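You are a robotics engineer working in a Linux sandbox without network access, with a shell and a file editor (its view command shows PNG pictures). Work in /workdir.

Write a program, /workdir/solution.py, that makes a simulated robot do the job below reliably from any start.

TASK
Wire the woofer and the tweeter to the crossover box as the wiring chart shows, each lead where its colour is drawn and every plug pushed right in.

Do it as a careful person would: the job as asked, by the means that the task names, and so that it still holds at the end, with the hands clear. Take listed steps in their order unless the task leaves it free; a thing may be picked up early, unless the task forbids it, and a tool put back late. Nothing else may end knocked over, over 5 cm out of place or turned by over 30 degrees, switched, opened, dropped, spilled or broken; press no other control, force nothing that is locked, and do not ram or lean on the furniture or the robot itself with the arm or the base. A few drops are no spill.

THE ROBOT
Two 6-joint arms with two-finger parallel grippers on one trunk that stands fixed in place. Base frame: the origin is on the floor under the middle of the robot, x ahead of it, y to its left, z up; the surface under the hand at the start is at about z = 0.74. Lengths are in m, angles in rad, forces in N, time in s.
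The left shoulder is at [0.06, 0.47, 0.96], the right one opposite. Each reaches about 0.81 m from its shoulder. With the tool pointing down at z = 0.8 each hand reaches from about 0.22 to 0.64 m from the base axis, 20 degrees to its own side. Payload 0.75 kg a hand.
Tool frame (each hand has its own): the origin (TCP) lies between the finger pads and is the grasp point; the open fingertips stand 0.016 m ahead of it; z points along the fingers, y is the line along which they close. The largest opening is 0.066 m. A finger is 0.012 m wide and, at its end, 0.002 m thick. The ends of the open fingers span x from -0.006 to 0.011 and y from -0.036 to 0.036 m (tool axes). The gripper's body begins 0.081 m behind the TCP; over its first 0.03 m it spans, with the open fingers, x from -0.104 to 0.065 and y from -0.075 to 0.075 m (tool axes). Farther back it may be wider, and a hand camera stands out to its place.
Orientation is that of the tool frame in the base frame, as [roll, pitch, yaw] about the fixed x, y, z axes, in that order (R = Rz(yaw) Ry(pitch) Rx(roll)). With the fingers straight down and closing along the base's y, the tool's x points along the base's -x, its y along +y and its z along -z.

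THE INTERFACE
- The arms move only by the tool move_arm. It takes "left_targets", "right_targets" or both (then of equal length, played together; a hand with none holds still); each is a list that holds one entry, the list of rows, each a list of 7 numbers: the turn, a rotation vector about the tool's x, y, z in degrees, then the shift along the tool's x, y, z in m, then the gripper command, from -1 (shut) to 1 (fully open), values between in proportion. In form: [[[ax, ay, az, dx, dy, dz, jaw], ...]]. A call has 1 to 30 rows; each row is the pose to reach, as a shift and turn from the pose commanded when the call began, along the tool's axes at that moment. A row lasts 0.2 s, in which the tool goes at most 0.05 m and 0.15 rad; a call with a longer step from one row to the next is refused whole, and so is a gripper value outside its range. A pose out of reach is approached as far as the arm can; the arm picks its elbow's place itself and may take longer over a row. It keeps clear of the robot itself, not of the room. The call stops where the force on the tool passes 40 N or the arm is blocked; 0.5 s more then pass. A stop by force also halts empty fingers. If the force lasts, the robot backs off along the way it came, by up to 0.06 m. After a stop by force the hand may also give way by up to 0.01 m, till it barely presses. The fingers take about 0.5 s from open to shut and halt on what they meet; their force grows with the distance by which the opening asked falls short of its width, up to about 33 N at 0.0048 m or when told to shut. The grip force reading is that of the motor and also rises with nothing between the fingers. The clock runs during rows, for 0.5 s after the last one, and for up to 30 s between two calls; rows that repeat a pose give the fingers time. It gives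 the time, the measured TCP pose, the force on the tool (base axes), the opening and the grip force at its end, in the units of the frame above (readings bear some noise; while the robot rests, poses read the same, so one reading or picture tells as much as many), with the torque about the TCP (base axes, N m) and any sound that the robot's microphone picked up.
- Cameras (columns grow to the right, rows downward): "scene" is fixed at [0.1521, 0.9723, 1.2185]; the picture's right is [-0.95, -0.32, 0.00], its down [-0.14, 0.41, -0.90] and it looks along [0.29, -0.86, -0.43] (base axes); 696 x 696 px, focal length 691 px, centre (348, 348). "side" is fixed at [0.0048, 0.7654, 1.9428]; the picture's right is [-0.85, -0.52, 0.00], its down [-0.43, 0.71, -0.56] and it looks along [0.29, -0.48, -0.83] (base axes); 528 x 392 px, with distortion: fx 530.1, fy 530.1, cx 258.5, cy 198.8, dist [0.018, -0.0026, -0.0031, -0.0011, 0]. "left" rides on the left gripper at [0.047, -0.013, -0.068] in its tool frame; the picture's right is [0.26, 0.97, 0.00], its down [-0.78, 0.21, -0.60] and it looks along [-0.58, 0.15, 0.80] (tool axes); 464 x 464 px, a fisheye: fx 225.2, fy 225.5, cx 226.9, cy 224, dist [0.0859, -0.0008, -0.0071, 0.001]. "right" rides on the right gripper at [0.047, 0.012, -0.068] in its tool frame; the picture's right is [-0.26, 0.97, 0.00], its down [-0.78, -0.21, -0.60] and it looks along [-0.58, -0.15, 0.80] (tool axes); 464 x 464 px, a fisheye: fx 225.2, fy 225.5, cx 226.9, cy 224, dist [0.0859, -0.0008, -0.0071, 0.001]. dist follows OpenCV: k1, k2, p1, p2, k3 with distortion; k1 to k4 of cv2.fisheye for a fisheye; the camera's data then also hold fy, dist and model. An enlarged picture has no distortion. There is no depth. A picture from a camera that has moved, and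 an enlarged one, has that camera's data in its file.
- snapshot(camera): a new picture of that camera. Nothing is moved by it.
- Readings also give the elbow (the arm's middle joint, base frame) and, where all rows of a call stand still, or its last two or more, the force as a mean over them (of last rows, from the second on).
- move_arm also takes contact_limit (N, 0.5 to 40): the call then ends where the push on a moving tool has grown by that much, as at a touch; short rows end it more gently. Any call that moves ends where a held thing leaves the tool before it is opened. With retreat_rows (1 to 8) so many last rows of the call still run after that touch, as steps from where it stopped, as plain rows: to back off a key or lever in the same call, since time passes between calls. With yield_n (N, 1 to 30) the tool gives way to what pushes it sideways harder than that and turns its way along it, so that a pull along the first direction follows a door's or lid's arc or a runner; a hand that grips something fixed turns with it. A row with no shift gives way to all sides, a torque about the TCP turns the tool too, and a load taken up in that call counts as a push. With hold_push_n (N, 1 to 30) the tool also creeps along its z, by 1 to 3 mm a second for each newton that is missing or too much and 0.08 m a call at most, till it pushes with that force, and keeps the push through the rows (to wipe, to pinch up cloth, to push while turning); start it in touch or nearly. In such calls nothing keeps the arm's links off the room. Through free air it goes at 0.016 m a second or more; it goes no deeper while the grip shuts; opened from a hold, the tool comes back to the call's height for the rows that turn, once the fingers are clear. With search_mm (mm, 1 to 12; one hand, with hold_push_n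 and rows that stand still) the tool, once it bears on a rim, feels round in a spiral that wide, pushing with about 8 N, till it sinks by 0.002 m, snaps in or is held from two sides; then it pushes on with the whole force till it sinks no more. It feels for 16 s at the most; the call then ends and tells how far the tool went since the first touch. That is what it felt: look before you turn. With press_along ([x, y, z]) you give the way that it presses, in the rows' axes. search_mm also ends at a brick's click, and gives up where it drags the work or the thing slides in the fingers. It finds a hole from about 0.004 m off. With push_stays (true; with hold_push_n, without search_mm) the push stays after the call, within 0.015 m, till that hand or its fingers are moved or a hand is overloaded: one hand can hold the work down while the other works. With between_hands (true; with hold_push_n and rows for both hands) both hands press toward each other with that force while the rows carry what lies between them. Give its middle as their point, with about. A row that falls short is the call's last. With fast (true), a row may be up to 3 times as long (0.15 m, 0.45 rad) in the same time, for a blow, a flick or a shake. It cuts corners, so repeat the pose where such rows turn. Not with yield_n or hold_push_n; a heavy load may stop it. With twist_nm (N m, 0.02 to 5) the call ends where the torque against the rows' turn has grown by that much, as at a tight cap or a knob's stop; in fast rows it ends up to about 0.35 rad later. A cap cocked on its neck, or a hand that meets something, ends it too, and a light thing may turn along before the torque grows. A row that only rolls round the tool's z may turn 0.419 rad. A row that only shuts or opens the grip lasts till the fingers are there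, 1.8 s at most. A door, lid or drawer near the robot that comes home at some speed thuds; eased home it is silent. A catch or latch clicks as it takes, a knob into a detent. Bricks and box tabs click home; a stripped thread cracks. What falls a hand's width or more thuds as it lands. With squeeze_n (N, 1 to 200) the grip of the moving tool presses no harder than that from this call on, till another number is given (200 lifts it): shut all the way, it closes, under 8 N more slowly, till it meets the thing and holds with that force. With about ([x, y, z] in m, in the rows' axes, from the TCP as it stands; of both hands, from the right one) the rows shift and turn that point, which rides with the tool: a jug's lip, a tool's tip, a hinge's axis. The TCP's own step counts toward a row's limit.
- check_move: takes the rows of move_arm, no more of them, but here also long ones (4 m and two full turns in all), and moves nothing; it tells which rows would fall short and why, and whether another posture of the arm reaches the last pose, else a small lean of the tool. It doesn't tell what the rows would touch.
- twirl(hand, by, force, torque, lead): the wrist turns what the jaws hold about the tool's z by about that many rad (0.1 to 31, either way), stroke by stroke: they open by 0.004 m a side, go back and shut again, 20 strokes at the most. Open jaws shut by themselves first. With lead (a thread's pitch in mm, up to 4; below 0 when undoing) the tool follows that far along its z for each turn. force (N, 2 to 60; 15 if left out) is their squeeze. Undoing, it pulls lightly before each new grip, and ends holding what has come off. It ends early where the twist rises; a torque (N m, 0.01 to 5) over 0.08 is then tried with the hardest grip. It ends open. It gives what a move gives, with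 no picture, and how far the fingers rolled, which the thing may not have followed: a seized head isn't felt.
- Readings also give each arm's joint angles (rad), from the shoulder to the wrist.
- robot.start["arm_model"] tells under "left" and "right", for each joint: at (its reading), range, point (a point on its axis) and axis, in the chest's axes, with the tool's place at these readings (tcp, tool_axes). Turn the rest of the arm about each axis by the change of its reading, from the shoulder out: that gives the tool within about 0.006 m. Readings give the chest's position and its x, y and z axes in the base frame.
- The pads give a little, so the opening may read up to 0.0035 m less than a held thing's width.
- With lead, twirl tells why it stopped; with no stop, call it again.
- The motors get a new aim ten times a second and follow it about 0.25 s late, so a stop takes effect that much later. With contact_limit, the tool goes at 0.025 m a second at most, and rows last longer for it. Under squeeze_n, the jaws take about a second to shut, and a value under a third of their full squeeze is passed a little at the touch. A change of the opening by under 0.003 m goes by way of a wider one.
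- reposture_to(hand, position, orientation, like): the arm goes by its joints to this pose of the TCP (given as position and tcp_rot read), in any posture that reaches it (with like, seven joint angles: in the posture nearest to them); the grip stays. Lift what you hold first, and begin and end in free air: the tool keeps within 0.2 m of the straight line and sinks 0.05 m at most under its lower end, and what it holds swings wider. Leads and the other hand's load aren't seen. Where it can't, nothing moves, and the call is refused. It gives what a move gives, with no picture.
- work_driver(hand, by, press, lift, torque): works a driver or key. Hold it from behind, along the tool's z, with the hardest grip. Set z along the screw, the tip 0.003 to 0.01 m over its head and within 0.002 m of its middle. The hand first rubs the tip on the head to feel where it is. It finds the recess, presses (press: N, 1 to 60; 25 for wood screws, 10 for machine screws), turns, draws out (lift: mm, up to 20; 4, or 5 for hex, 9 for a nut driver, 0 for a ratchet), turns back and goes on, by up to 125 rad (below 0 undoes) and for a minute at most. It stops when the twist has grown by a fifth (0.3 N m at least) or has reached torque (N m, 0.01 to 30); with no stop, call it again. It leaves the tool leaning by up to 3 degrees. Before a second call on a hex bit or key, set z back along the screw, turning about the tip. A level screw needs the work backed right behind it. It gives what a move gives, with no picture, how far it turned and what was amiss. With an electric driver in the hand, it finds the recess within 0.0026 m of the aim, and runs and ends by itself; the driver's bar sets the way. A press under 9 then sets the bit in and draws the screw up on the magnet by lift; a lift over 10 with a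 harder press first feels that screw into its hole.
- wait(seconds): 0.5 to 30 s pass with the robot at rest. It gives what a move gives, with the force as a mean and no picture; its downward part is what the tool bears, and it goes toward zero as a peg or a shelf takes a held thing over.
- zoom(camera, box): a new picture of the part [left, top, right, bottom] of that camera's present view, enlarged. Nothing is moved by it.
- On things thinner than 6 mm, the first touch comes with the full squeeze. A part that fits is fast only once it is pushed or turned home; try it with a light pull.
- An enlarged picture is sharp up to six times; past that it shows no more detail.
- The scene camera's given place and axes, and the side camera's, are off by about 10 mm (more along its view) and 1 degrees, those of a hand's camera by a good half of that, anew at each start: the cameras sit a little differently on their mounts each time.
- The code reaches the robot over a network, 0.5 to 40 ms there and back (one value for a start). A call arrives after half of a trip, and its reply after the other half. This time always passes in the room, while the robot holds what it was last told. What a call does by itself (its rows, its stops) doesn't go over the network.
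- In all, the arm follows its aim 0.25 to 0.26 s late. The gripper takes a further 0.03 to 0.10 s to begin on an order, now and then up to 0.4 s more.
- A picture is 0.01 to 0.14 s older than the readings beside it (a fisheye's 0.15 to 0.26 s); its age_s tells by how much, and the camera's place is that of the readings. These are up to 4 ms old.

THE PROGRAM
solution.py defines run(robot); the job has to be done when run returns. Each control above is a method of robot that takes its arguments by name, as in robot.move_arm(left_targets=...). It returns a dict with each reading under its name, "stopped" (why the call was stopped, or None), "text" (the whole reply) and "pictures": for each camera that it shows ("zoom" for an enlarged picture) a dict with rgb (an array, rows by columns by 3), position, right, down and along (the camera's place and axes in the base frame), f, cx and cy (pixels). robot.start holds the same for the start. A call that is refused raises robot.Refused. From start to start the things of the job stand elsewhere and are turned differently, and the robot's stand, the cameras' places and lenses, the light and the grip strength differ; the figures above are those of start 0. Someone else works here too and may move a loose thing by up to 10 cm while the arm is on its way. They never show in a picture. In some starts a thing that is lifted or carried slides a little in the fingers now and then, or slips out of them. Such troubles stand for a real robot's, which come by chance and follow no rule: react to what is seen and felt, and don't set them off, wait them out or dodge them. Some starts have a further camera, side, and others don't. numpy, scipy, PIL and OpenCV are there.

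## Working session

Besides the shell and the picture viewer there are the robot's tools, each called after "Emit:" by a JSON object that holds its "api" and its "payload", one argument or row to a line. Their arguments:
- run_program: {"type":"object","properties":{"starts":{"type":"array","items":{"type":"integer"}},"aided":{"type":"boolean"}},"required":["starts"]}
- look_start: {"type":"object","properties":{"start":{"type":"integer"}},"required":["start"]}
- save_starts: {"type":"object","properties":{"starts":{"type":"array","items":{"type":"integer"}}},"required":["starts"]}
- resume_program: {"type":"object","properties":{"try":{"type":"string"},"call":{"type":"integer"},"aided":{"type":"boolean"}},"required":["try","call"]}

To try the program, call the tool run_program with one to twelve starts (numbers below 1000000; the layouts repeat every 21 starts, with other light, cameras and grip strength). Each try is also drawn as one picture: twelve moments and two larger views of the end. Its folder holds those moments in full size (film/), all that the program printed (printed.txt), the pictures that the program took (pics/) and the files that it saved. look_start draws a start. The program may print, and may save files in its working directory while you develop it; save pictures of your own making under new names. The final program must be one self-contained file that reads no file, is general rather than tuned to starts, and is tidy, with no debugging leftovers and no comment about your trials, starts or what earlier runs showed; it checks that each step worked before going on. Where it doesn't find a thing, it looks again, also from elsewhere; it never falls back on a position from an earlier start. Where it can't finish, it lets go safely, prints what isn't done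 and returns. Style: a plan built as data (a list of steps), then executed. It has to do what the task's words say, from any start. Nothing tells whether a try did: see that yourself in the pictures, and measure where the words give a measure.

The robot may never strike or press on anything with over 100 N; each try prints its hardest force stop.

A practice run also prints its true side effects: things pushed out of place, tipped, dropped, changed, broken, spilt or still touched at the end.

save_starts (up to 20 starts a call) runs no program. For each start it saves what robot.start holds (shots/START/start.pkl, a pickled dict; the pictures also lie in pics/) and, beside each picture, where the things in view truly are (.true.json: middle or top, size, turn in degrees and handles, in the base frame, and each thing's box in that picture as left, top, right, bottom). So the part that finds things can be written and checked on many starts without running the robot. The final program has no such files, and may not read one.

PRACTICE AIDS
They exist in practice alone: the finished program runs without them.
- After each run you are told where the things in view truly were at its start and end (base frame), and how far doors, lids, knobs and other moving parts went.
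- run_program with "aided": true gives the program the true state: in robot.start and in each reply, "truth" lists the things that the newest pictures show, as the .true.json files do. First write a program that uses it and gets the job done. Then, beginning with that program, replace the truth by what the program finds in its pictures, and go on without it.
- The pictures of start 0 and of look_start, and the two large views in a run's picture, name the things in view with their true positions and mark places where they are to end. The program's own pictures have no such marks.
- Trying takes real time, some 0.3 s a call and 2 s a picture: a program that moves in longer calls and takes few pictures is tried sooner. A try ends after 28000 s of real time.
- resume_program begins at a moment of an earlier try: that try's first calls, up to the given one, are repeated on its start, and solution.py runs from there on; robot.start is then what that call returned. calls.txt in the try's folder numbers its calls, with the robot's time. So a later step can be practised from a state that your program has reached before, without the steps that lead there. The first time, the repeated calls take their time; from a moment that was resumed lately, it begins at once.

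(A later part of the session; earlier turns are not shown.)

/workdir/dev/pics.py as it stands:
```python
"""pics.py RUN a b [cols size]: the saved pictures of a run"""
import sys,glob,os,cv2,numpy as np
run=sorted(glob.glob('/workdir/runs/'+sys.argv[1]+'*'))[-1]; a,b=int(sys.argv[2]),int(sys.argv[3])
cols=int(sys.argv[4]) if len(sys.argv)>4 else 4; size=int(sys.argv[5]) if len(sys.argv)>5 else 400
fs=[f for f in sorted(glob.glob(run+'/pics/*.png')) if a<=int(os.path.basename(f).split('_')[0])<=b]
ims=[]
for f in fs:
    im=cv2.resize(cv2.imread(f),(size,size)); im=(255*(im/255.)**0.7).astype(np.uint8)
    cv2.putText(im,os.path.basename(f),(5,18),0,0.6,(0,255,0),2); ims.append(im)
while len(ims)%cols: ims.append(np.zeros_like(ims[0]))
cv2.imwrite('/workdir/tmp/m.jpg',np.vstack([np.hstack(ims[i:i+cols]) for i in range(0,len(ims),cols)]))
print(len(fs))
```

View /workdir/tmp/m.jpg

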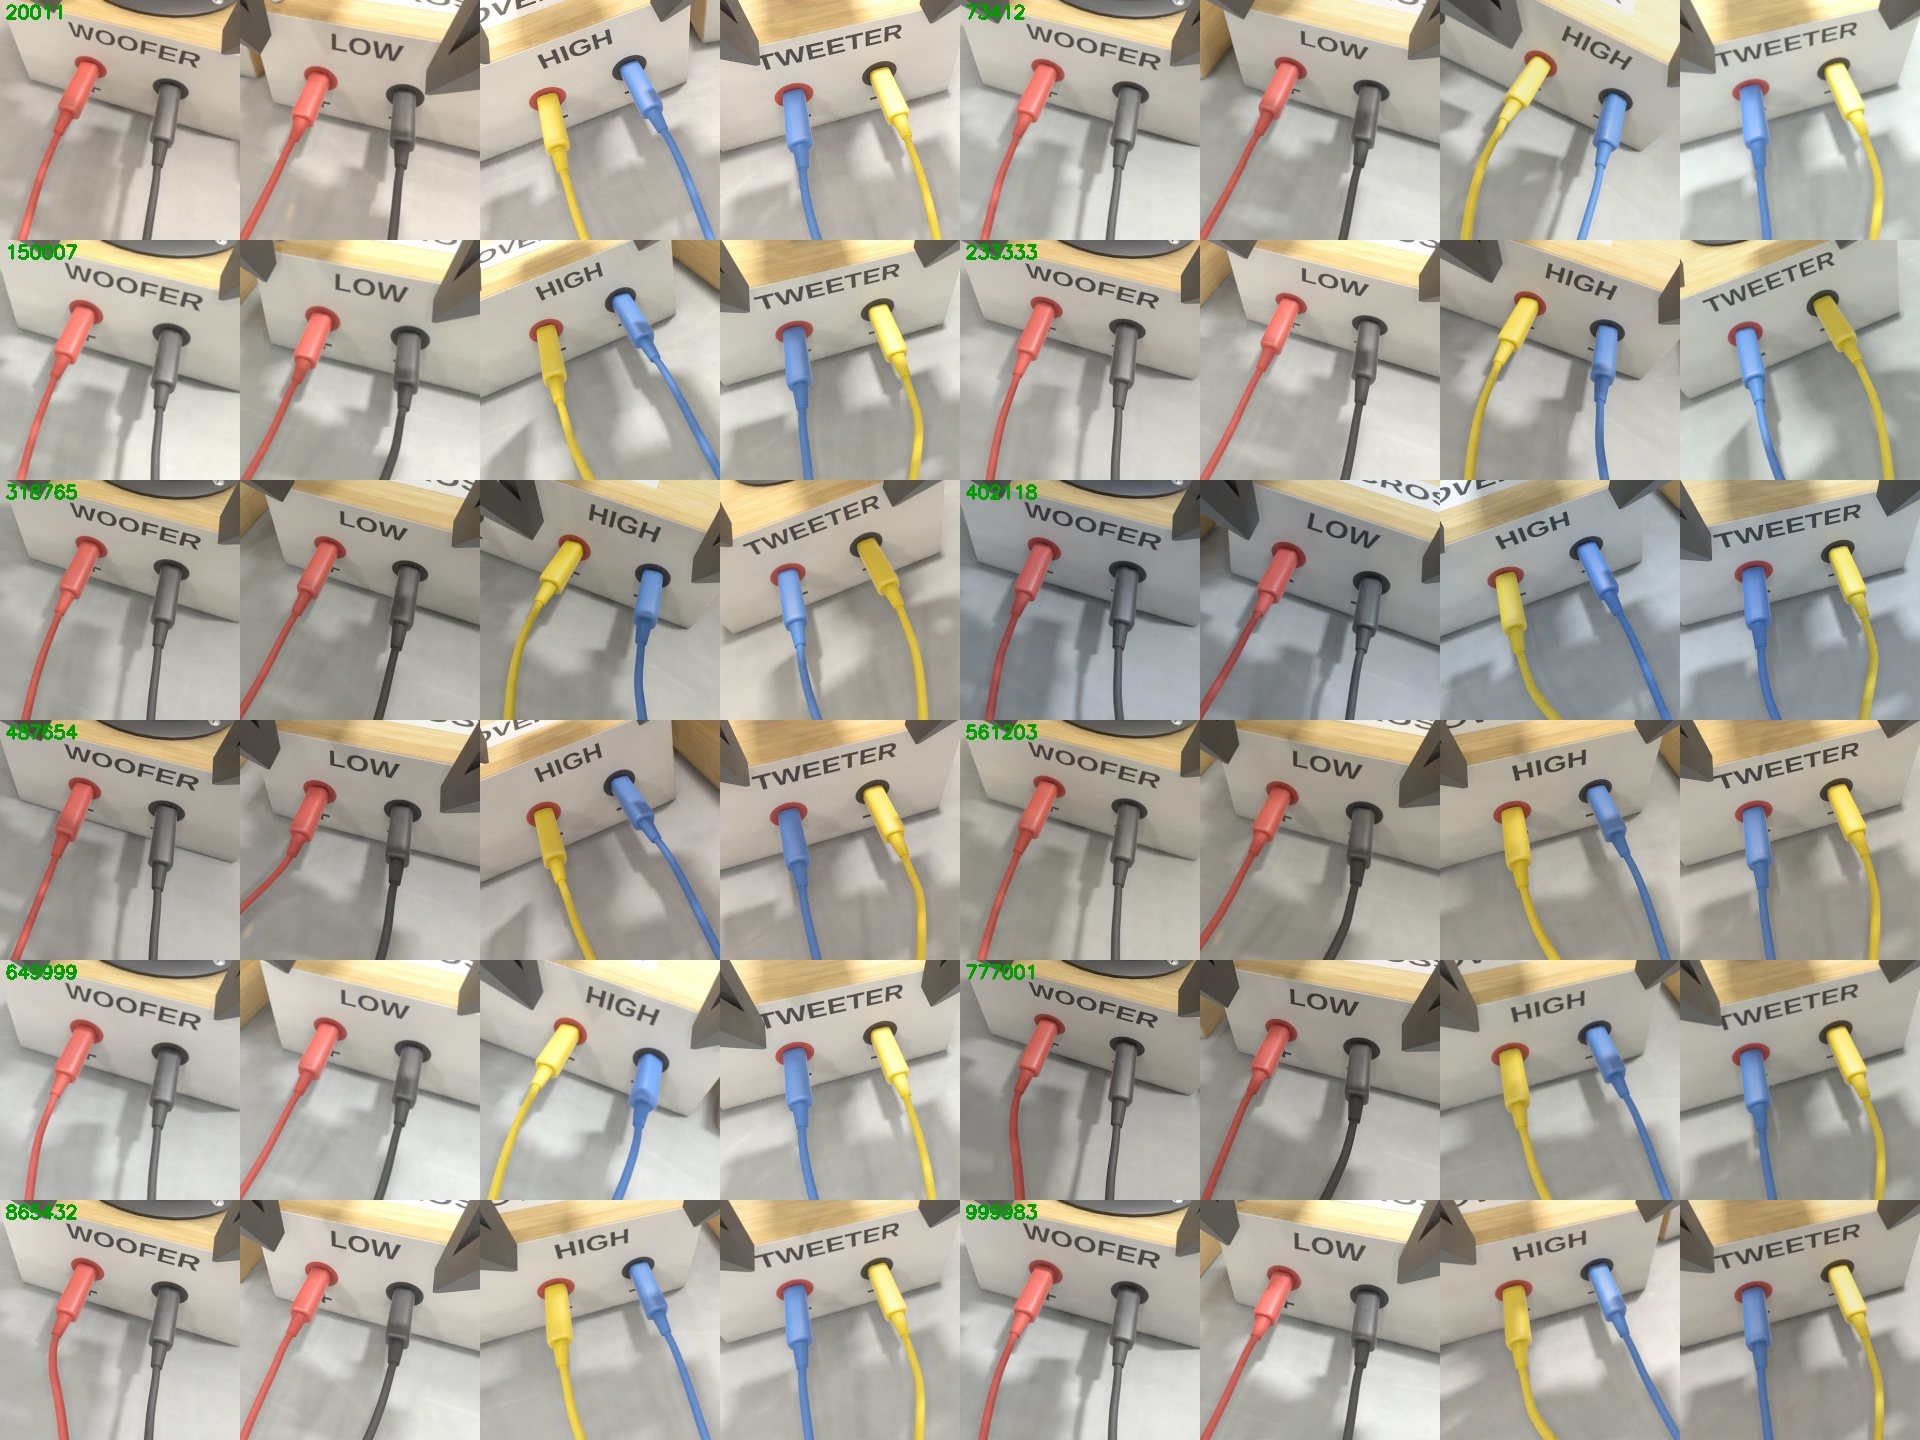

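Emit:
{"api": "run_program", "payload": {
  "starts": [42001,42006,42007,42009,42012,42013,630001,630006,630007,630009,630012,630013]
}}

```text
start 42001: the program ran to its end; ended at 655 s after 570 calls; force stops 0; side effects: none; picture: runs/041_start42001/film.png
truly, at the start (base frame, m): red test lead middle [0.306, 0.188, 0.743]; red plug middle [0.399, 0.24, 0.746], turned -81.0 degrees; red plug middle [0.427, 0.166, 0.746], turned -85.0 degrees; black test lead middle [0.311, 0.172, 0.744]; black plug middle [0.423, 0.202, 0.746], turned -98.0 degrees; black plug middle [0.413, 0.121, 0.746], turned -95.0 degrees; yellow test lead middle [0.301, -0.121, 0.743]; yellow plug middle [0.391, -0.049, 0.746], turned -72.0 degrees; yellow plug middle [0.416, -0.125, 0.746], turned -72.0 degrees; blue test lead middle [0.283, -0.309, 0.743]; blue plug middle [0.364, -0.227, 0.746], turned -65.0 degrees; blue plug middle [0.397, -0.3, 0.746], turned -65.0 degrees; crossover box middle [0.546, -0.009, 0.782], turned -89.0 degrees; tweeter test box middle [0.532, -0.273, 0.784], turned -94.0 degrees; woofer test box middle [0.548, 0.228, 0.784], turned -92.0 degrees
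truly, at the end (base frame, m): red test lead middle [0.384, 0.135, 0.763]; red plug middle [0.463, 0.256, 0.78], turned -91.0 degrees; red plug middle [0.458, 0.079, 0.78], turned -89.0 degrees; black test lead middle [0.36, 0.115, 0.765]; black plug middle [0.462, 0.204, 0.78], turned -92.0 degrees; black plug middle [0.46, 0.027, 0.78], turned -89.0 degrees; yellow test lead middle [0.363, -0.167, 0.763]; yellow plug middle [0.461, -0.049, 0.78], turned -89.0 degrees; yellow plug middle [0.444, -0.293, 0.78], turned -94.0 degrees; blue test lead middle [0.352, -0.166, 0.76]; blue plug middle [0.462, -0.101, 0.78], turned -89.0 degrees; blue plug middle [0.448, -0.241, 0.78], turned -94.0 degrees; thumb nut middle [0.31, -0.585, 0.747], turned -90.0 degrees; grey coil middle [0.39, -0.575, 0.749], turned -65.0 degrees; new diaphragm middle [0.335, 0.605, 0.748], turned -98.0 degrees; cream coil middle [0.485, -0.555, 0.753], turned -105.0 degrees
the black plug in LOW -: a lead pulls at the black plug
the black plug in LOW -: another lead has got between the fingers with the black plug
the black plug in LOW -: the fingers do not get round the black plug
All eight plugs are right in.

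start 42006: the program ran to its end; ended at 583 s after 489 calls; force stops 0; side effects: none; picture: runs/041_start42006/film.png
truly, at the start (base frame, m): red test lead middle [0.354, 0.295, 0.745]; red plug middle [0.432, 0.381, 0.746], turned -65.0 degrees; red plug middle [0.467, 0.309, 0.746], turned -61.0 degrees; black test lead middle [0.362, 0.241, 0.743]; black plug middle [0.477, 0.236, 0.746], turned -112.0 degrees; black plug middle [0.446, 0.162, 0.746], turned -113.0 degrees; yellow test lead middle [0.366, 0.015, 0.743]; yellow plug middle [0.475, 0.05, 0.746], turned -93.0 degrees; yellow plug middle [0.472, -0.03, 0.746], turned -93.0 degrees; blue test lead middle [0.366, -0.144, 0.743]; blue plug middle [0.468, -0.09, 0.746], turned -82.0 degrees; blue plug middle [0.478, -0.169, 0.746], turned -82.0 degrees; tweeter test box middle [0.644, -0.13, 0.784], turned -95.0 degrees; crossover box middle [0.65, 0.135, 0.782], turned -90.0 degrees; woofer test box middle [0.63, 0.389, 0.784], turned -91.0 degrees
truly, at the end (base frame, m): red test lead middle [0.457, 0.318, 0.758]; red plug middle [0.544, 0.416, 0.78], turned -90.0 degrees; red plug middle [0.564, 0.225, 0.78], turned -90.0 degrees; black test lead middle [0.457, 0.266, 0.759]; black plug middle [0.544, 0.364, 0.78], turned -91.0 degrees; black plug middle [0.564, 0.173, 0.78], turned -90.0 degrees; yellow test lead middle [0.471, -0.023, 0.762]; yellow plug middle [0.564, 0.097, 0.78], turned -90.0 degrees; yellow plug middle [0.556, -0.149, 0.78], turned -95.0 degrees; blue test lead middle [0.459, -0.039, 0.763]; blue plug middle [0.564, 0.045, 0.78], turned -90.0 degrees; blue plug middle [0.56, -0.097, 0.78], turned -95.0 degrees; thumb nut middle [0.41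, -0.435, 0.747], turned -90.0 degrees; thumb nut middle [0.44, -0.51, 0.747], turned -90.0 degrees; grey coil middle [0.49, -0.425, 0.749], turned -65.0 degrees; thumb nut middle [0.51, -0.51, 0.747], turned -90.0 degrees
All eight plugs are right in.

start 42007: the program ran to its end; ended at 560 s after 488 calls; force stops 0; side effects: none; picture: runs/041_start42007/film.png
truly, at the start (base frame, m): red test lead middle [0.333, 0.431, 0.743]; red plug middle [0.448, 0.436, 0.746], turned -108.0 degrees; red plug middle [0.424, 0.36, 0.746], turned -108.0 degrees; black test lead middle [0.308, 0.213, 0.743]; black plug middle [0.423, 0.218, 0.746], turned -108.0 degrees; black plug middle [0.398, 0.142, 0.746], turned -108.0 degrees; yellow test lead middle [0.295, 0.07, 0.743]; yellow plug middle [0.409, 0.082, 0.746], turned -105.0 degrees; yellow plug middle [0.389, 0.005, 0.746], turned -104.0 degrees; blue test lead middle [0.295, -0.148, 0.743]; blue plug middle [0.41, -0.139, 0.746], turned -106.0 degrees; blue plug middle [0.388, -0.216, 0.746], turned -106.0 degrees; tweeter test box middle [0.587, -0.155, 0.784], turned -99.0 degrees; woofer test box middle [0.588, 0.325, 0.784], turned -98.0 degrees; crossover box middle [0.6, 0.085, 0.782], turned -90.0 degrees
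truly, at the end (base frame, m): red test lead middle [0.412, 0.27, 0.761]; red plug middle [0.506, 0.362, 0.78], turned -98.0 degrees; red plug middle [0.514, 0.175, 0.78], turned -90.0 degrees; black test lead middle [0.41, 0.219, 0.759]; black plug middle [0.5, 0.31, 0.78], turned -98.0 degrees; black plug middle [0.514, 0.123, 0.78], turned -90.0 degrees; yellow test lead middle [0.409, -0.053, 0.764]; yellow plug middle [0.514, 0.047, 0.78], turned -90.0 degrees; yellow plug middle [0.498, -0.167, 0.78], turned -99.0 degrees; blue test lead middle [0.406, -0.052, 0.76]; blue plug middle [0.514, -0.005, 0.78], turned -90.0 degrees; blue plug middle [0.506, -0.116, 0.78], turned -99.0 degrees; thumb nut middle [0.36, -0.485, 0.747], turned -90.0 degrees; grey coil middle [0.44, -0.475, 0.749], turned -65.0 degrees; thumb nut middle [0.39, -0.56, 0.747], turned -90.0 degrees; thumb nut middle [0.46, -0.56, 0.747], turned -90.0 degrees
All eight plugs are right in.

start 42009: the program ran to its end; ended at 701 s after 580 calls; force stops 0; side effects: none; picture: runs/041_start42009/film.png
truly, at the start (base frame, m): red test lead middle [0.342, 0.136, 0.743]; red plug middle [0.445, 0.187, 0.746], turned -84.0 degrees; red plug middle [0.453, 0.107, 0.746], turned -84.0 degrees; black test lead middle [0.357, -0.044, 0.743]; black plug middle [0.446, 0.028, 0.746], turned -71.0 degrees; black plug middle [0.472, -0.047, 0.746], turned -71.0 degrees; yellow test lead middle [0.347, -0.166, 0.743]; yellow plug middle [0.439, -0.097, 0.746], turned -73.0 degrees; yellow plug middle [0.462, -0.173, 0.746], turned -73.0 degrees; blue test lead middle [0.406, -0.316, 0.743]; blue plug middle [0.518, -0.342, 0.746], turned -123.0 degrees; blue plug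 middle [0.475, -0.409, 0.746], turned -123.0 degrees; woofer test box middle [0.643, 0.193, 0.784], turned -92.0 degrees; crossover box middle [0.65, -0.065, 0.782], turned -90.0 degrees; tweeter test box middle [0.649, -0.296, 0.784], turned -90.0 degrees
truly, at the end (base frame, m): red test lead middle [0.464, 0.123, 0.759]; red plug middle [0.557, 0.221, 0.78], turned -91.0 degrees; red plug middle [0.564, 0.025, 0.78], turned -90.0 degrees; black test lead middle [0.463, 0.072, 0.759]; black plug middle [0.556, 0.169, 0.78], turned -91.0 degrees; black plug middle [0.564, -0.027, 0.78], turned -90.0 degrees; yellow test lead middle [0.469, -0.212, 0.762]; yellow plug middle [0.564, -0.103, 0.78], turned -90.0 degrees; yellow plug middle [0.563, -0.322, 0.78], turned -90.0 degrees; blue test lead middle [0.459, -0.212, 0.76]; blue plug middle [0.564, -0.155, 0.78], turned -90.0 degrees; blue plug middle [0.563, -0.27, 0.78], turned -90.0 degrees; new diaphragm middle [0.435, 0.555, 0.748], turned -98.0 degrees; thumb nut middle [0.41, -0.635, 0.747], turned -90.0 degrees; grey coil middle [0.49, -0.625, 0.749], turned -65.0 degrees; reject tray middle [0.575, 0.535, 0.752], turned -90.0 degrees
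the black plug in LOW -: a lead pulls at the black plug
All eight plugs are right in.

start 42012: the program ran to its end; ended at 633 s after 538 calls; force stops 0; side effects: none; picture: runs/041_start42012/film.png
truly, at the start (base frame, m): red test lead middle [0.257, 0.286, 0.743]; red plug middle [0.371, 0.278, 0.746], turned -114.0 degrees; red plug middle [0.338, 0.205, 0.746], turned -114.0 degrees; black test lead middle [0.246, 0.054, 0.744]; black plug middle [0.343, 0.114, 0.746], turned -78.0 degrees; black plug middle [0.359, 0.037, 0.746], turned -79.0 degrees; yellow test lead middle [0.256, -0.032, 0.744]; yellow plug middle [0.367, -0.051, 0.746], turned -117.0 degrees; yellow plug middle [0.332, -0.12, 0.746], turned -121.0 degrees; blue test lead middle [0.287, -0.18, 0.743]; blue plug middle [0.401, -0.194, 0.746], turned -117.0 degrees; blue plug middle [0.364, -0.265, 0.746], turned -117.0 degrees; woofer test box middle [0.523, 0.225, 0.784], turned -93.0 degrees; crossover box middle [0.534, -0.027, 0.782], turned -93.0 degrees; tweeter test box middle [0.547, -0.264, 0.784], turned -90.0 degrees
truly, at the end (base frame, m): red test lead middle [0.347, 0.162, 0.759]; red plug middle [0.438, 0.255, 0.78], turned -92.0 degrees; red plug middle [0.453, 0.068, 0.78], turned -93.0 degrees; black test lead middle [0.383, 0.064, 0.772]; black plug middle [0.436, 0.203, 0.78], turned -91.0 degrees; black plug middle [0.45, 0.015, 0.78], turned -93.0 degrees; yellow test lead middle [0.377, -0.146, 0.785]; yellow plug middle [0.446, -0.06, 0.78], turned -94.0 degrees; yellow plug middle [0.461, -0.289, 0.78], turned -91.0 degrees; blue test lead middle [0.35, -0.18, 0.757]; blue plug middle [0.443, -0.112, 0.78], turned -93.0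 degrees; blue plug middle [0.461, -0.238, 0.78], turned -90.0 degrees; thumb nut middle [0.31, -0.585, 0.747], turned -90.0 degrees; grey coil middle [0.39, -0.575, 0.749], turned -65.0 degrees; new diaphragm middle [0.335, 0.605, 0.748], turned -98.0 degrees; cream coil middle [0.485, -0.555, 0.753], turned -105.0 degrees
the yellow plug in HIGH +: the fingers do not get round the yellow plug
letting go: the right arm stopped in row 7 (right hand): the arm was blocked; the commanded pose is now the measured one
the blue plug in HIGH -: a lead pulls at the blue plug
All eight plugs are right in.

start 42013: the program ran to its end; ended at 567 s after 484 calls; force stops 0; side effects: none; picture: runs/041_start42013/film.png
truly, at the start (base frame, m): red test lead middle [0.283, 0.229, 0.743]; red plug middle [0.377, 0.295, 0.746], turned -75.0 degrees; red plug middle [0.397, 0.218, 0.746], turned -75.0 degrees; black test lead middle [0.324, 0.026, 0.744]; black plug middle [0.397, 0.115, 0.746], turned -58.0 degrees; black plug middle [0.431, 0.056, 0.746], turned -55.0 degrees; yellow test lead middle [0.341, -0.081, 0.744]; yellow plug middle [0.435, -0.023, 0.746], turned -82.0 degrees; yellow plug middle [0.458, -0.098, 0.746], turned -78.0 degrees; blue test lead middle [0.255, -0.135, 0.742]; blue plug middle [0.357, -0.08, 0.746], turned -78.0 degrees; blue plug middle [0.367, -0.158, 0.746], turned -82.0 degrees; woofer test box middle [0.59, 0.289, 0.784], turned -83.0 degrees; crossover box middle [0.588, 0.024, 0.782], turned -87.0 degrees; tweeter test box middle [0.575, -0.218, 0.784], turned -90.0 degrees
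truly, at the end (base frame, m): red test lead middle [0.404, 0.213, 0.758]; red plug middle [0.501, 0.303, 0.78], turned -82.0 degrees; red plug middle [0.497, 0.109, 0.78], turned -87.0 degrees; black test lead middle [0.408, 0.147, 0.757]; black plug middle [0.508, 0.252, 0.78], turned -82.0 degrees; black plug middle [0.5, 0.057, 0.78], turned -87.0 degrees; yellow test lead middle [0.404, -0.131, 0.762]; yellow plug middle [0.504, -0.019, 0.78], turned -87.0 degrees; yellow plug middle [0.489, -0.245, 0.78], turned -90.0 degrees; blue test lead middle [0.394, -0.13, 0.76]; blue plug middle [0.507, -0.071, 0.78], turned -87.0 degrees; blue plug middle [0.489, -0.193, 0.78], turned -90.0 degrees; thumb nut middle [0.36, -0.535, 0.747], turned -90.0 degrees; grey coil middle [0.44, -0.525, 0.749], turned -65.0 degrees; thumb nut middle [0.39, -0.61, 0.747], turned -90.0 degrees; thumb nut middle [0.46, -0.61, 0.747], turned -90.0 degrees
All eight plugs are right in.

start 630001: the program ran to its end; ended at 605 s after 535 calls; force stops 0; side effects: none; picture: runs/041_start630001/film.png
truly, at the start (base frame, m): red test lead middle [0.306, 0.187, 0.743]; red plug middle [0.399, 0.24, 0.746], turned -81.0 degrees; red plug middle [0.427, 0.166, 0.746], turned -85.0 degrees; black test lead middle [0.311, 0.172, 0.744]; black plug middle [0.423, 0.202, 0.746], turned -98.0 degrees; black plug middle [0.413, 0.121, 0.746], turned -95.0 degrees; yellow test lead middle [0.301, -0.121, 0.743]; yellow plug middle [0.391, -0.049, 0.746], turned -72.0 degrees; yellow plug middle [0.416, -0.125, 0.746], turned -72.0 degrees; blue test lead middle [0.283, -0.309, 0.743]; blue plug middle [0.364, -0.227, 0.746], turned -65.0 degrees; blue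 plug middle [0.397, -0.3, 0.746], turned -65.0 degrees; crossover box middle [0.546, -0.009, 0.782], turned -89.0 degrees; woofer test box middle [0.548, 0.227, 0.784], turned -92.0 degrees; tweeter test box middle [0.532, -0.274, 0.784], turned -94.0 degrees
truly, at the end (base frame, m): red test lead middle [0.382, 0.136, 0.762]; red plug middle [0.463, 0.256, 0.78], turned -91.0 degrees; red plug middle [0.458, 0.079, 0.78], turned -89.0 degrees; black test lead middle [0.36, 0.115, 0.764]; black plug middle [0.462, 0.204, 0.78], turned -92.0 degrees; black plug middle [0.459, 0.027, 0.78], turned -89.0 degrees; yellow test lead middle [0.363, -0.167, 0.763]; yellow plug middle [0.461, -0.049, 0.78], turned -89.0 degrees; yellow plug middle [0.444, -0.293, 0.78], turned -94.0 degrees; blue test lead middle [0.352, -0.165, 0.76]; blue plug middle [0.462, -0.101, 0.78], turned -89.0 degrees; blue plug middle [0.448, -0.242, 0.78], turned -94.0 degrees; thumb nut middle [0.31, -0.585, 0.747], turned -90.0 degrees; grey coil middle [0.39, -0.575, 0.749], turned -65.0 degrees; new diaphragm middle [0.335, 0.605, 0.748], turned -98.0 degrees; cream coil middle [0.485, -0.555, 0.753], turned -105.0 degrees
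the black plug in LOW -: a lead pulls at the black plug
the black plug in LOW -: another lead has got between the fingers with the black plug
All eight plugs are right in.

start 630006: the program ran to its end; ended at 604 s after 497 calls; force stops 0; side effects: none; picture: runs/041_start630006/film.png
truly, at the start (base frame, m): red test lead middle [0.354, 0.295, 0.745]; red plug middle [0.432, 0.381, 0.746], turned -65.0 degrees; red plug middle [0.467, 0.309, 0.746], turned -61.0 degrees; black test lead middle [0.362, 0.241, 0.743]; black plug middle [0.477, 0.236, 0.746], turned -112.0 degrees; black plug middle [0.446, 0.163, 0.746], turned -113.0 degrees; yellow test lead middle [0.366, 0.015, 0.743]; yellow plug middle [0.475, 0.05, 0.746], turned -93.0 degrees; yellow plug middle [0.472, -0.03, 0.746], turned -93.0 degrees; blue test lead middle [0.366, -0.144, 0.743]; blue plug middle [0.468, -0.09, 0.746], turned -82.0 degrees; blue plug middle [0.479, -0.169, 0.746], turned -82.0 degrees; woofer test box middle [0.63, 0.39, 0.784], turned -91.0 degrees; crossover box middle [0.65, 0.135, 0.782], turned -90.0 degrees
truly, at the end (base frame, m): red test lead middle [0.457, 0.318, 0.759]; red plug middle [0.544, 0.416, 0.78], turned -90.0 degrees; red plug middle [0.564, 0.225, 0.78], turned -90.0 degrees; black test lead middle [0.456, 0.266, 0.759]; black plug middle [0.544, 0.364, 0.78], turned -90.0 degrees; black plug middle [0.564, 0.173, 0.78], turned -90.0 degrees; yellow test lead middle [0.471, -0.022, 0.762]; yellow plug middle [0.564, 0.097, 0.78], turned -90.0 degrees; yellow plug middle [0.556, -0.149, 0.78], turned -95.0 degrees; blue test lead middle [0.459, -0.038, 0.763]; blue plug middle [0.564, 0.045, 0.78],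 turned -89.0 degrees; blue plug middle [0.56, -0.097, 0.78], turned -94.0 degrees; thumb nut middle [0.41, -0.435, 0.747], turned -90.0 degrees; thumb nut middle [0.44, -0.51, 0.747], turned -90.0 degrees; grey coil middle [0.49, -0.425, 0.749], turned -65.0 degrees; thumb nut middle [0.51, -0.51, 0.747], turned -90.0 degrees
All eight plugs are right in.

start 630007: the program ran to its end; ended at 556 s after 484 calls; force stops 0; side effects: none; picture: runs/041_start630007/film.png
truly, at the start (base frame, m): red test lead middle [0.333, 0.431, 0.743]; red plug middle [0.448, 0.436, 0.746], turned -108.0 degrees; red plug middle [0.424, 0.36, 0.746], turned -108.0 degrees; black test lead middle [0.308, 0.213, 0.743]; black plug middle [0.423, 0.218, 0.746], turned -108.0 degrees; black plug middle [0.398, 0.142, 0.746], turned -108.0 degrees; yellow test lead middle [0.295, 0.07, 0.743]; yellow plug middle [0.409, 0.082, 0.746], turned -105.0 degrees; yellow plug middle [0.389, 0.005, 0.746], turned -104.0 degrees; blue test lead middle [0.295, -0.148, 0.743]; blue plug middle [0.41, -0.139, 0.746], turned -106.0 degrees; blue plug middle [0.388, -0.216, 0.746], turned -106.0 degrees; tweeter test box middle [0.587, -0.155, 0.784], turned -99.0 degrees; crossover box middle [0.6, 0.085, 0.782], turned -90.0 degrees; woofer test box middle [0.588, 0.325, 0.784], turned -98.0 degrees
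truly, at the end (base frame, m): red test lead middle [0.412, 0.27, 0.761]; red plug middle [0.506, 0.362, 0.78], turned -98.0 degrees; red plug middle [0.514, 0.175, 0.78], turned -90.0 degrees; black test lead middle [0.41, 0.219, 0.759]; black plug middle [0.499, 0.31, 0.78], turned -97.0 degrees; black plug middle [0.514, 0.123, 0.78], turned -90.0 degrees; yellow test lead middle [0.409, -0.053, 0.764]; yellow plug middle [0.514, 0.047, 0.78], turned -90.0 degrees; yellow plug middle [0.498, -0.167, 0.78], turned -99.0 degrees; blue test lead middle [0.406, -0.052, 0.76]; blue plug middle [0.514, -0.005, 0.78], turned -90.0 degrees; blue plug middle [0.506, -0.115, 0.78], turned -99.0 degrees; thumb nut middle [0.36, -0.485, 0.747], turned -90.0 degrees; grey coil middle [0.44, -0.475, 0.749], turned -65.0 degrees; thumb nut middle [0.39, -0.56, 0.747], turned -90.0 degrees; thumb nut middle [0.46, -0.56, 0.747], turned -90.0 degrees
All eight plugs are right in.

start 630009: the program ran to its end; ended at 741 s after 607 calls; force stops 0; side effects: none; picture: runs/041_start630009/film.png
truly, at the start (base frame, m): red test lead middle [0.342, 0.136, 0.743]; red plug middle [0.445, 0.187, 0.746], turned -84.0 degrees; red plug middle [0.453, 0.107, 0.746], turned -84.0 degrees; black test lead middle [0.357, -0.044, 0.743]; black plug middle [0.446, 0.028, 0.746], turned -71.0 degrees; black plug middle [0.472, -0.048, 0.746], turned -71.0 degrees; yellow test lead middle [0.347, -0.166, 0.743]; yellow plug middle [0.439, -0.097, 0.746], turned -73.0 degrees; yellow plug middle [0.462, -0.173, 0.746], turned -73.0 degrees; blue test lead middle [0.406, -0.317, 0.743]; blue plug middle [0.518, -0.342, 0.746], turned -123.0 degrees; blue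 plug middle [0.475, -0.409, 0.746], turned -123.0 degrees; woofer test box middle [0.643, 0.193, 0.784], turned -92.0 degrees; crossover box middle [0.65, -0.065, 0.782], turned -90.0 degrees
truly, at the end (base frame, m): red test lead middle [0.464, 0.122, 0.759]; red plug middle [0.557, 0.221, 0.78], turned -91.0 degrees; red plug middle [0.564, 0.025, 0.78], turned -90.0 degrees; black test lead middle [0.463, 0.075, 0.759]; black plug middle [0.556, 0.169, 0.78], turned -91.0 degrees; black plug middle [0.564, -0.027, 0.78], turned -90.0 degrees; yellow test lead middle [0.467, -0.214, 0.765]; yellow plug middle [0.564, -0.103, 0.78], turned -90.0 degrees; yellow plug middle [0.563, -0.322, 0.78], turned -90.0 degrees; blue test lead middle [0.46, -0.212, 0.761]; blue plug middle [0.564, -0.155, 0.78], turned -90.0 degrees; blue plug middle [0.563, -0.271, 0.78], turned -90.0 degrees; new diaphragm middle [0.435, 0.555, 0.748], turned -98.0 degrees; thumb nut middle [0.41, -0.635, 0.747], turned -90.0 degrees; grey coil middle [0.49, -0.625, 0.749], turned -65.0 degrees; reject tray middle [0.575, 0.535, 0.752], turned -90.0 degrees
the black plug in LOW -: a lead pulls at the black plug
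the black plug in LOW -: the fingers hold the black plug too near an end
All eight plugs are right in.

start 630012: the program ran to its end; ended at 583 s after 490 calls; force stops 0; side effects: none; picture: runs/041_start630012/film.png
truly, at the start (base frame, m): red test lead middle [0.257, 0.286, 0.743]; red plug middle [0.371, 0.278, 0.746], turned -114.0 degrees; red plug middle [0.338, 0.205, 0.746], turned -114.0 degrees; black test lead middle [0.246, 0.054, 0.744]; black plug middle [0.343, 0.114, 0.746], turned -78.0 degrees; black plug middle [0.359, 0.037, 0.746], turned -79.0 degrees; yellow test lead middle [0.256, -0.032, 0.744]; yellow plug middle [0.367, -0.051, 0.746], turned -117.0 degrees; yellow plug middle [0.332, -0.12, 0.746], turned -121.0 degrees; blue test lead middle [0.287, -0.18, 0.743]; blue plug middle [0.401, -0.194, 0.746], turned -117.0 degrees; blue plug middle [0.364, -0.265, 0.746], turned -117.0 degrees; tweeter test box middle [0.547, -0.264, 0.784], turned -90.0 degrees; crossover box middle [0.534, -0.027, 0.782], turned -93.0 degrees; woofer test box middle [0.523, 0.225, 0.784], turned -93.0 degrees; cream coil middle [0.485, -0.555, 0.753], turned -105.0 degrees
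truly, at the end (base frame, m): red test lead middle [0.347, 0.162, 0.761]; red plug middle [0.438, 0.255, 0.78], turned -92.0 degrees; red plug middle [0.453, 0.067, 0.78], turned -93.0 degrees; black test lead middle [0.351, 0.11, 0.754]; black plug middle [0.436, 0.203, 0.78], turned -92.0 degrees; black plug middle [0.45, 0.015, 0.78], turned -93.0 degrees; yellow test lead middle [0.358, -0.175, 0.771]; yellow plug middle [0.446, -0.061, 0.78], turned -93.0 degrees; yellow plug middle [0.461, -0.29, 0.78], turned -91.0 degrees; blue test lead middle [0.351, -0.175, 0.761]; blue plug middle [0.443, -0.112, 0.78], turned -93.0 degrees; blue plug middle [0.461, -0.238, 0.78], turned -90.0 degrees; thumb nut middle [0.31, -0.585, 0.747], turned -90.0 degrees; grey coil middle [0.39, -0.575, 0.749], turned -65.0 degrees; new diaphragm middle [0.335, 0.605, 0.748], turned -98.0 degrees; cream coil middle [0.485, -0.555, 0.753], turned -105.0 degrees
the yellow plug in HIGH +: the yellow plug is not where it lay
All eight plugs are right in.

start 630013: the program ran to its end; ended at 624 s after 533 calls; force stops 1, the hardest at 40 N; side effects: none; picture: runs/041_start630013/film.png
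truly, at the start (base frame, m): red test lead middle [0.283, 0.229, 0.743]; red plug middle [0.377, 0.295, 0.746], turned -75.0 degrees; red plug middle [0.397, 0.218, 0.746], turned -75.0 degrees; black test lead middle [0.324, 0.027, 0.744]; black plug middle [0.397, 0.115, 0.746], turned -58.0 degrees; black plug middle [0.431, 0.056, 0.746], turned -55.0 degrees; yellow test lead middle [0.341, -0.081, 0.744]; yellow plug middle [0.435, -0.023, 0.746], turned -82.0 degrees; yellow plug middle [0.458, -0.098, 0.746], turned -78.0 degrees; blue test lead middle [0.255, -0.135, 0.742]; blue plug middle [0.357, -0.08, 0.746], turned -78.0 degrees; blue plug middle [0.367, -0.158, 0.746], turned -82.0 degrees; tweeter test box middle [0.575, -0.218, 0.784], turned -90.0 degrees; crossover box middle [0.588, 0.024, 0.782], turned -87.0 degrees; woofer test box middle [0.59, 0.289, 0.784], turned -83.0 degrees; grey coil middle [0.44, -0.525, 0.749], turned -65.0 degrees
truly, at the end (base frame, m): red test lead middle [0.446, 0.181, 0.791]; red plug middle [0.501, 0.303, 0.78], turned -82.0 degrees; red plug middle [0.497, 0.109, 0.78], turned -87.0 degrees; black test lead middle [0.408, 0.152, 0.757]; black plug middle [0.508, 0.252, 0.78], turned -82.0 degrees; black plug middle [0.5, 0.057, 0.78], turned -87.0 degrees; yellow test lead middle [0.404, -0.131, 0.762]; yellow plug middle [0.504, -0.019, 0.78], turned -86.0 degrees; yellow plug middle [0.489, -0.245, 0.78], turned -90.0 degrees; blue test lead middle [0.394, -0.13, 0.76]; blue plug middle [0.508, -0.07, 0.78], turned -87.0 degrees; blue plug middle [0.489, -0.193, 0.78], turned -90.0 degrees; thumb nut middle [0.36, -0.535, 0.747], turned -90.0 degrees; grey coil middle [0.44, -0.525, 0.749], turned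 -65.0 degrees; thumb nut middle [0.39, -0.61, 0.747], turned -90.0 degrees; new diaphragm middle [0.385, 0.655, 0.748], turned -98.0 degrees
the yellow plug in HIGH +: the left arm stopped in row 2 (left hand): the force on the tool passed its limit at 40 N (the readings are from after the stop); the commanded pose is now the measured one
All eight plugs are right in.
```

```bash
cd /workdir; head -3 runs/041_start630013/calls.txt | cut -c1-300; grep -n -i -B6 -A4 "stop" runs/041_start630013/calls.txt | cut -c1-260 | head -40; echo; grep -n -i -B8 -A3 "block" runs/041_start42012/calls.txt | cut -c1-260 | head -40; cat dev/build.sh dev/final.sh; head -30 dev/tl.py; head -12 dev/show.py
```

```text
1 3.6 s move_arm
2 3.6 s snapshot
3 7.2 s move_arm

#!/bin/bash
cd /workdir/dev; cat "$@" z_dev.py > ../solution.py; python3 -c "import ast;ast.parse(open('../solution.py').read())"
#!/bin/bash
cd /workdir/dev
{ cat head.txt; cat a_vision.py b_arm.py c_bench.py d_job.py | grep -v '#DEV'; } > ../solution.py
python3 -c "import ast;ast.parse(open('../solution.py').read())"
"""tl.py RUN [first last]: a timeline of a run"""
from tools import *
run=sys.argv[1]
if not os.path.exists('/workdir/runs/'+run): run=os.path.basename(sorted(glob.glob('/workdir/runs/'+run+'*'))[-1])
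L=loadlog(run)
a=int(sys.argv[2]) if len(sys.argv)>2 else 0; b=int(sys.argv[3]) if len(sys.argv)>3 else 10**6
full=len(sys.argv)>4
t=0; steps=[]
K=np.r_[[1000]*3,[57.3]*3]
def flush():
    global steps
    if steps:
        r=[e for e in steps if e['what']=='run']; p=[e for e in steps if e['what']=='push']
        if full:
            for e in steps: print('     ',e['call'],e['what'],(e['tip']*1000).round(1),e['force'].round(1),round(e.get('owed',0)*1000,1))
        elif p: print(f"    {steps[0]['call']}-{steps[-1]['call']} run->{(r[-1]['tip']*1000).round(1) if r else ''} push n={len(p)} end {(p[-1]['tip']*1000).round(1)} F {p[-1]['force'].round(0)} minFx {min(e['force'][0] for e in p):.0f} owed {p[-1]['owed']*1000:.1f}")
    steps=[]
for e in L:
    if e['kind']=='send': t=e['reply']['t']
    if not a<=e['call']<=b: continue
    k=e['kind']
    if k=='step' and e['what'] in('run','push'): steps.append(e); continue
    if k in('send','go','look'):
        if k=='send' and e['reply']['stopped']: flush(); print('   ',e['call'],'STOP',e['reply']['stopped'][:100])
        continue
    flush()
    if k=='step': print(e['call'],f't={t:.0f}',e['name'])
    elif k=='trouble': print('   ',e['call'],'TROUBLE',e['text'][:150])
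    elif k=='hold': print('   ',e['call'],'hold',e['side'],f"cost {e['cost']:.2f} lean {e['lean']*57.3:.0f} pitch {np.arctan2(e['plug'][2,0],-e['plug'][0,0])*57.3:.0f}",*([f"skew {e['skew']*57.3:.0f} op {e['opening']*1000:.0f} at",(e['at'][:2,3]*1000).round(),round(np.arctan2(e['at'][1,0],e['at'][0,0])*57.3)] if 'skew' in e else []))
    elif k=='fit' and (full or e['what'] in('gap',) or e['share']<0.7): print('   ',e['call'],e['what'],e.get('index',''),e.get('colour',''),f"{e['share']:.2f}",(e['change']*K).round(1))
"""show.py RUN first last [cols size]: the looks of a run with the fits made on them"""
from tools import *
from types import SimpleNamespace as S
g=ns('a_vision.py')
run=sys.argv[1]
if not os.path.exists('/workdir/runs/'+run): run=os.path.basename(sorted(glob.glob('/workdir/runs/'+run+'*'))[-1])
L=loadlog(run)
sel=sys.argv[2]
cols=int(sys.argv[3]) if len(sys.argv)>3 else 4; size=int(sys.argv[4]) if len(sys.argv)>4 else 400
looks=[i for i,e in enumerate(L) if e['kind']=='look']
if ':' in sel:
    a,b=sel.split(':'); a=int(a or 0); b=int(b or 10**6)
```

View /workdir/runs/041_start630013/film.png

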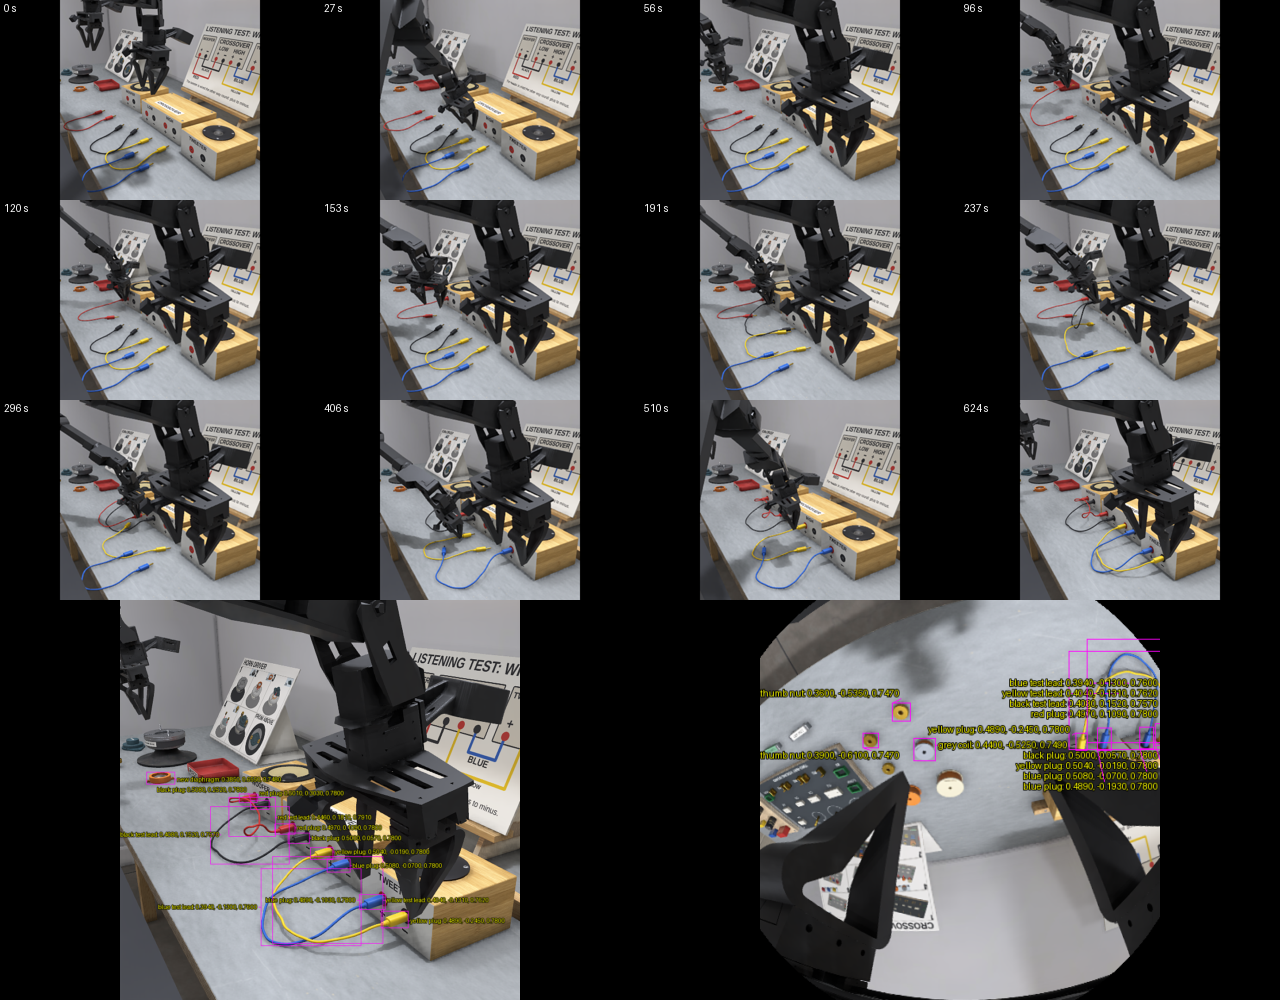

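```bash
cd /workdir; R=runs/041_start630013; awk '$2>355 && $2<440' $R/calls.txt | awk '{printf "%s:%s:%s ", $1,$2,substr($4,1,1)}'; echo; python3 - <<'EOF'
import cv2,numpy as np,glob
fs=sorted(glob.glob('/workdir/runs/041_start630013/film/*.png'))[8:12]
ims=[cv2.imread(f) for f in fs]; print(ims[0].shape)
h=ims[0].shape[0]
ims=[cv2.resize(i[int(h*.35):int(h*.85),int(h*.1):int(h*.6)],(480,480)) for i in ims]
cv2.imwrite('/workdir/tmp/f.jpg',np.hstack(ims))
EOF
```

```text
308:355.5:m 309:356.6:m 310:357.8:m 311:358.9:m 312:360.0:m 313:361.2:m 314:362.3:m 315:363.2:m 316:364.6:m 317:365.5:m 318:367.0:m 319:367.1:z 320:369.9:m 321:370.0:z 322:374.8:m 323:379.3:m 324:379.3:z 325:381.6:m 326:383.4:m 327:384.7:m 328:384.8:z 329:385.5:m 330:387.1:m 331:387.1:z 332:388.7:m 333:388.8:z 334:390.3:m 335:390.4:z 336:391.7:m 337:391.8:z 338:393.1:m 339:393.9:m 340:394.9:m 341:396.1:m 342:397.9:m 343:398.6:m 344:399.3:m 345:400.3:m 346:401.2:m 347:402.1:m 348:403.1:m 349:404.2:m 350:405.6:m 351:406.9:m 352:408.2:m 353:409.4:m 354:410.9:m 355:415.4:m 356:419.9:m 357:419.9:z 358:425.7:m 359:430.2:m 360:431.6:m 361:433.1:m 362:434.4:m 363:434.4:z 364:435.2:m 365:436.6:m 366:436.6:z 367:438.0:m 368:438.7:m 369:439.6:m 
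(400, 640, 3)
```

View /workdir/tmp/f.jpg

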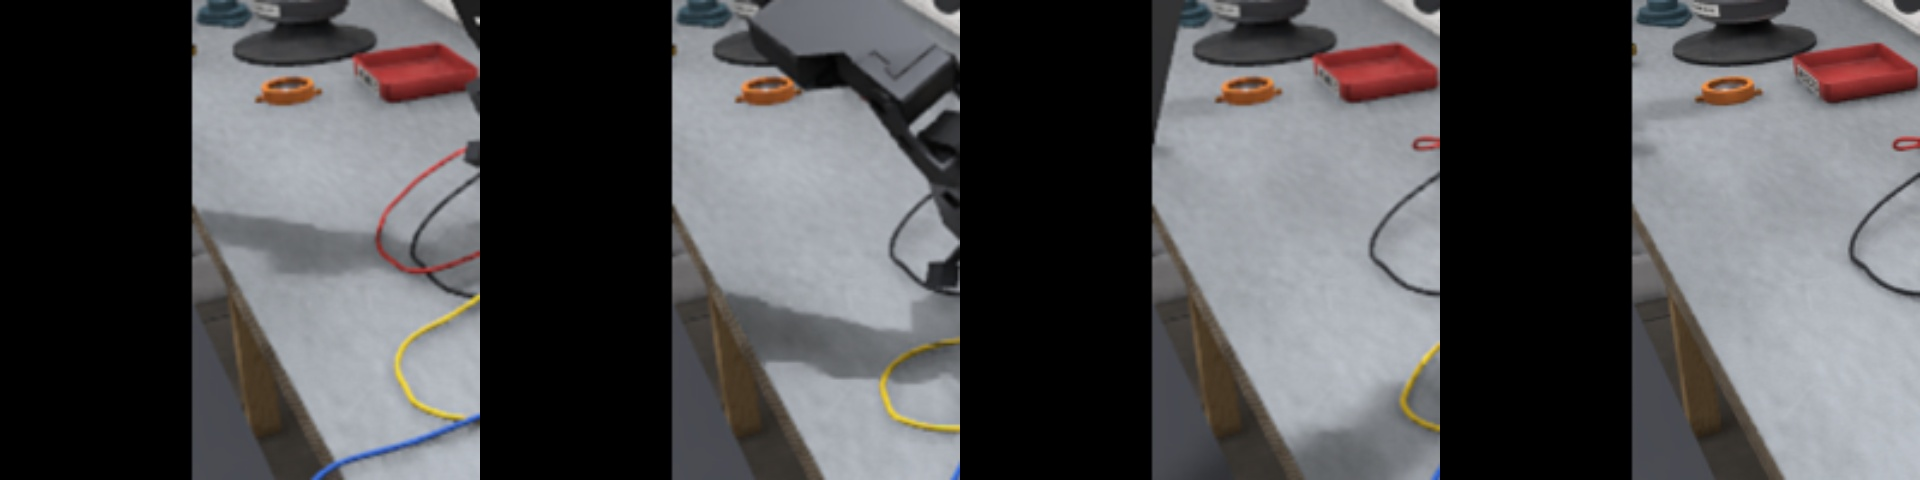

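```bash
cd /workdir; R=runs/041_start630013; python3 - <<'EOF'
import glob,os
R='/workdir/runs/041_start630013'
fs=[os.path.basename(f) for f in sorted(glob.glob(R+'/pics/*.png')) if not os.path.basename(f).startswith('000')]
cs=[l.split() for l in open(R+'/calls.txt') if l.split()[3] in('zoom','snapshot')]
print(len(fs),len(cs))
print([(c[0],c[1],f) for c,f in zip(cs,fs) if 365<float(c[1])<440])
EOF
python3 dev/pics.py 041_start630013 352 400 4 400
```

```text
97 97
[('319', '367.1', '357_zoom.png'), ('321', '370.0', '359_zoom.png'), ('324', '379.3', '362_zoom.png'), ('328', '384.8', '366_zoom.png'), ('331', '387.1', '370_zoom.png'), ('333', '388.8', '372_zoom.png'), ('335', '390.4', '374_zoom.png'), ('337', '391.8', '376_zoom.png'), ('357', '419.9', '397_zoom.png'), ('363', '434.4', '404_zoom.png'), ('366', '436.6', '407_zoom.png')]
9
```

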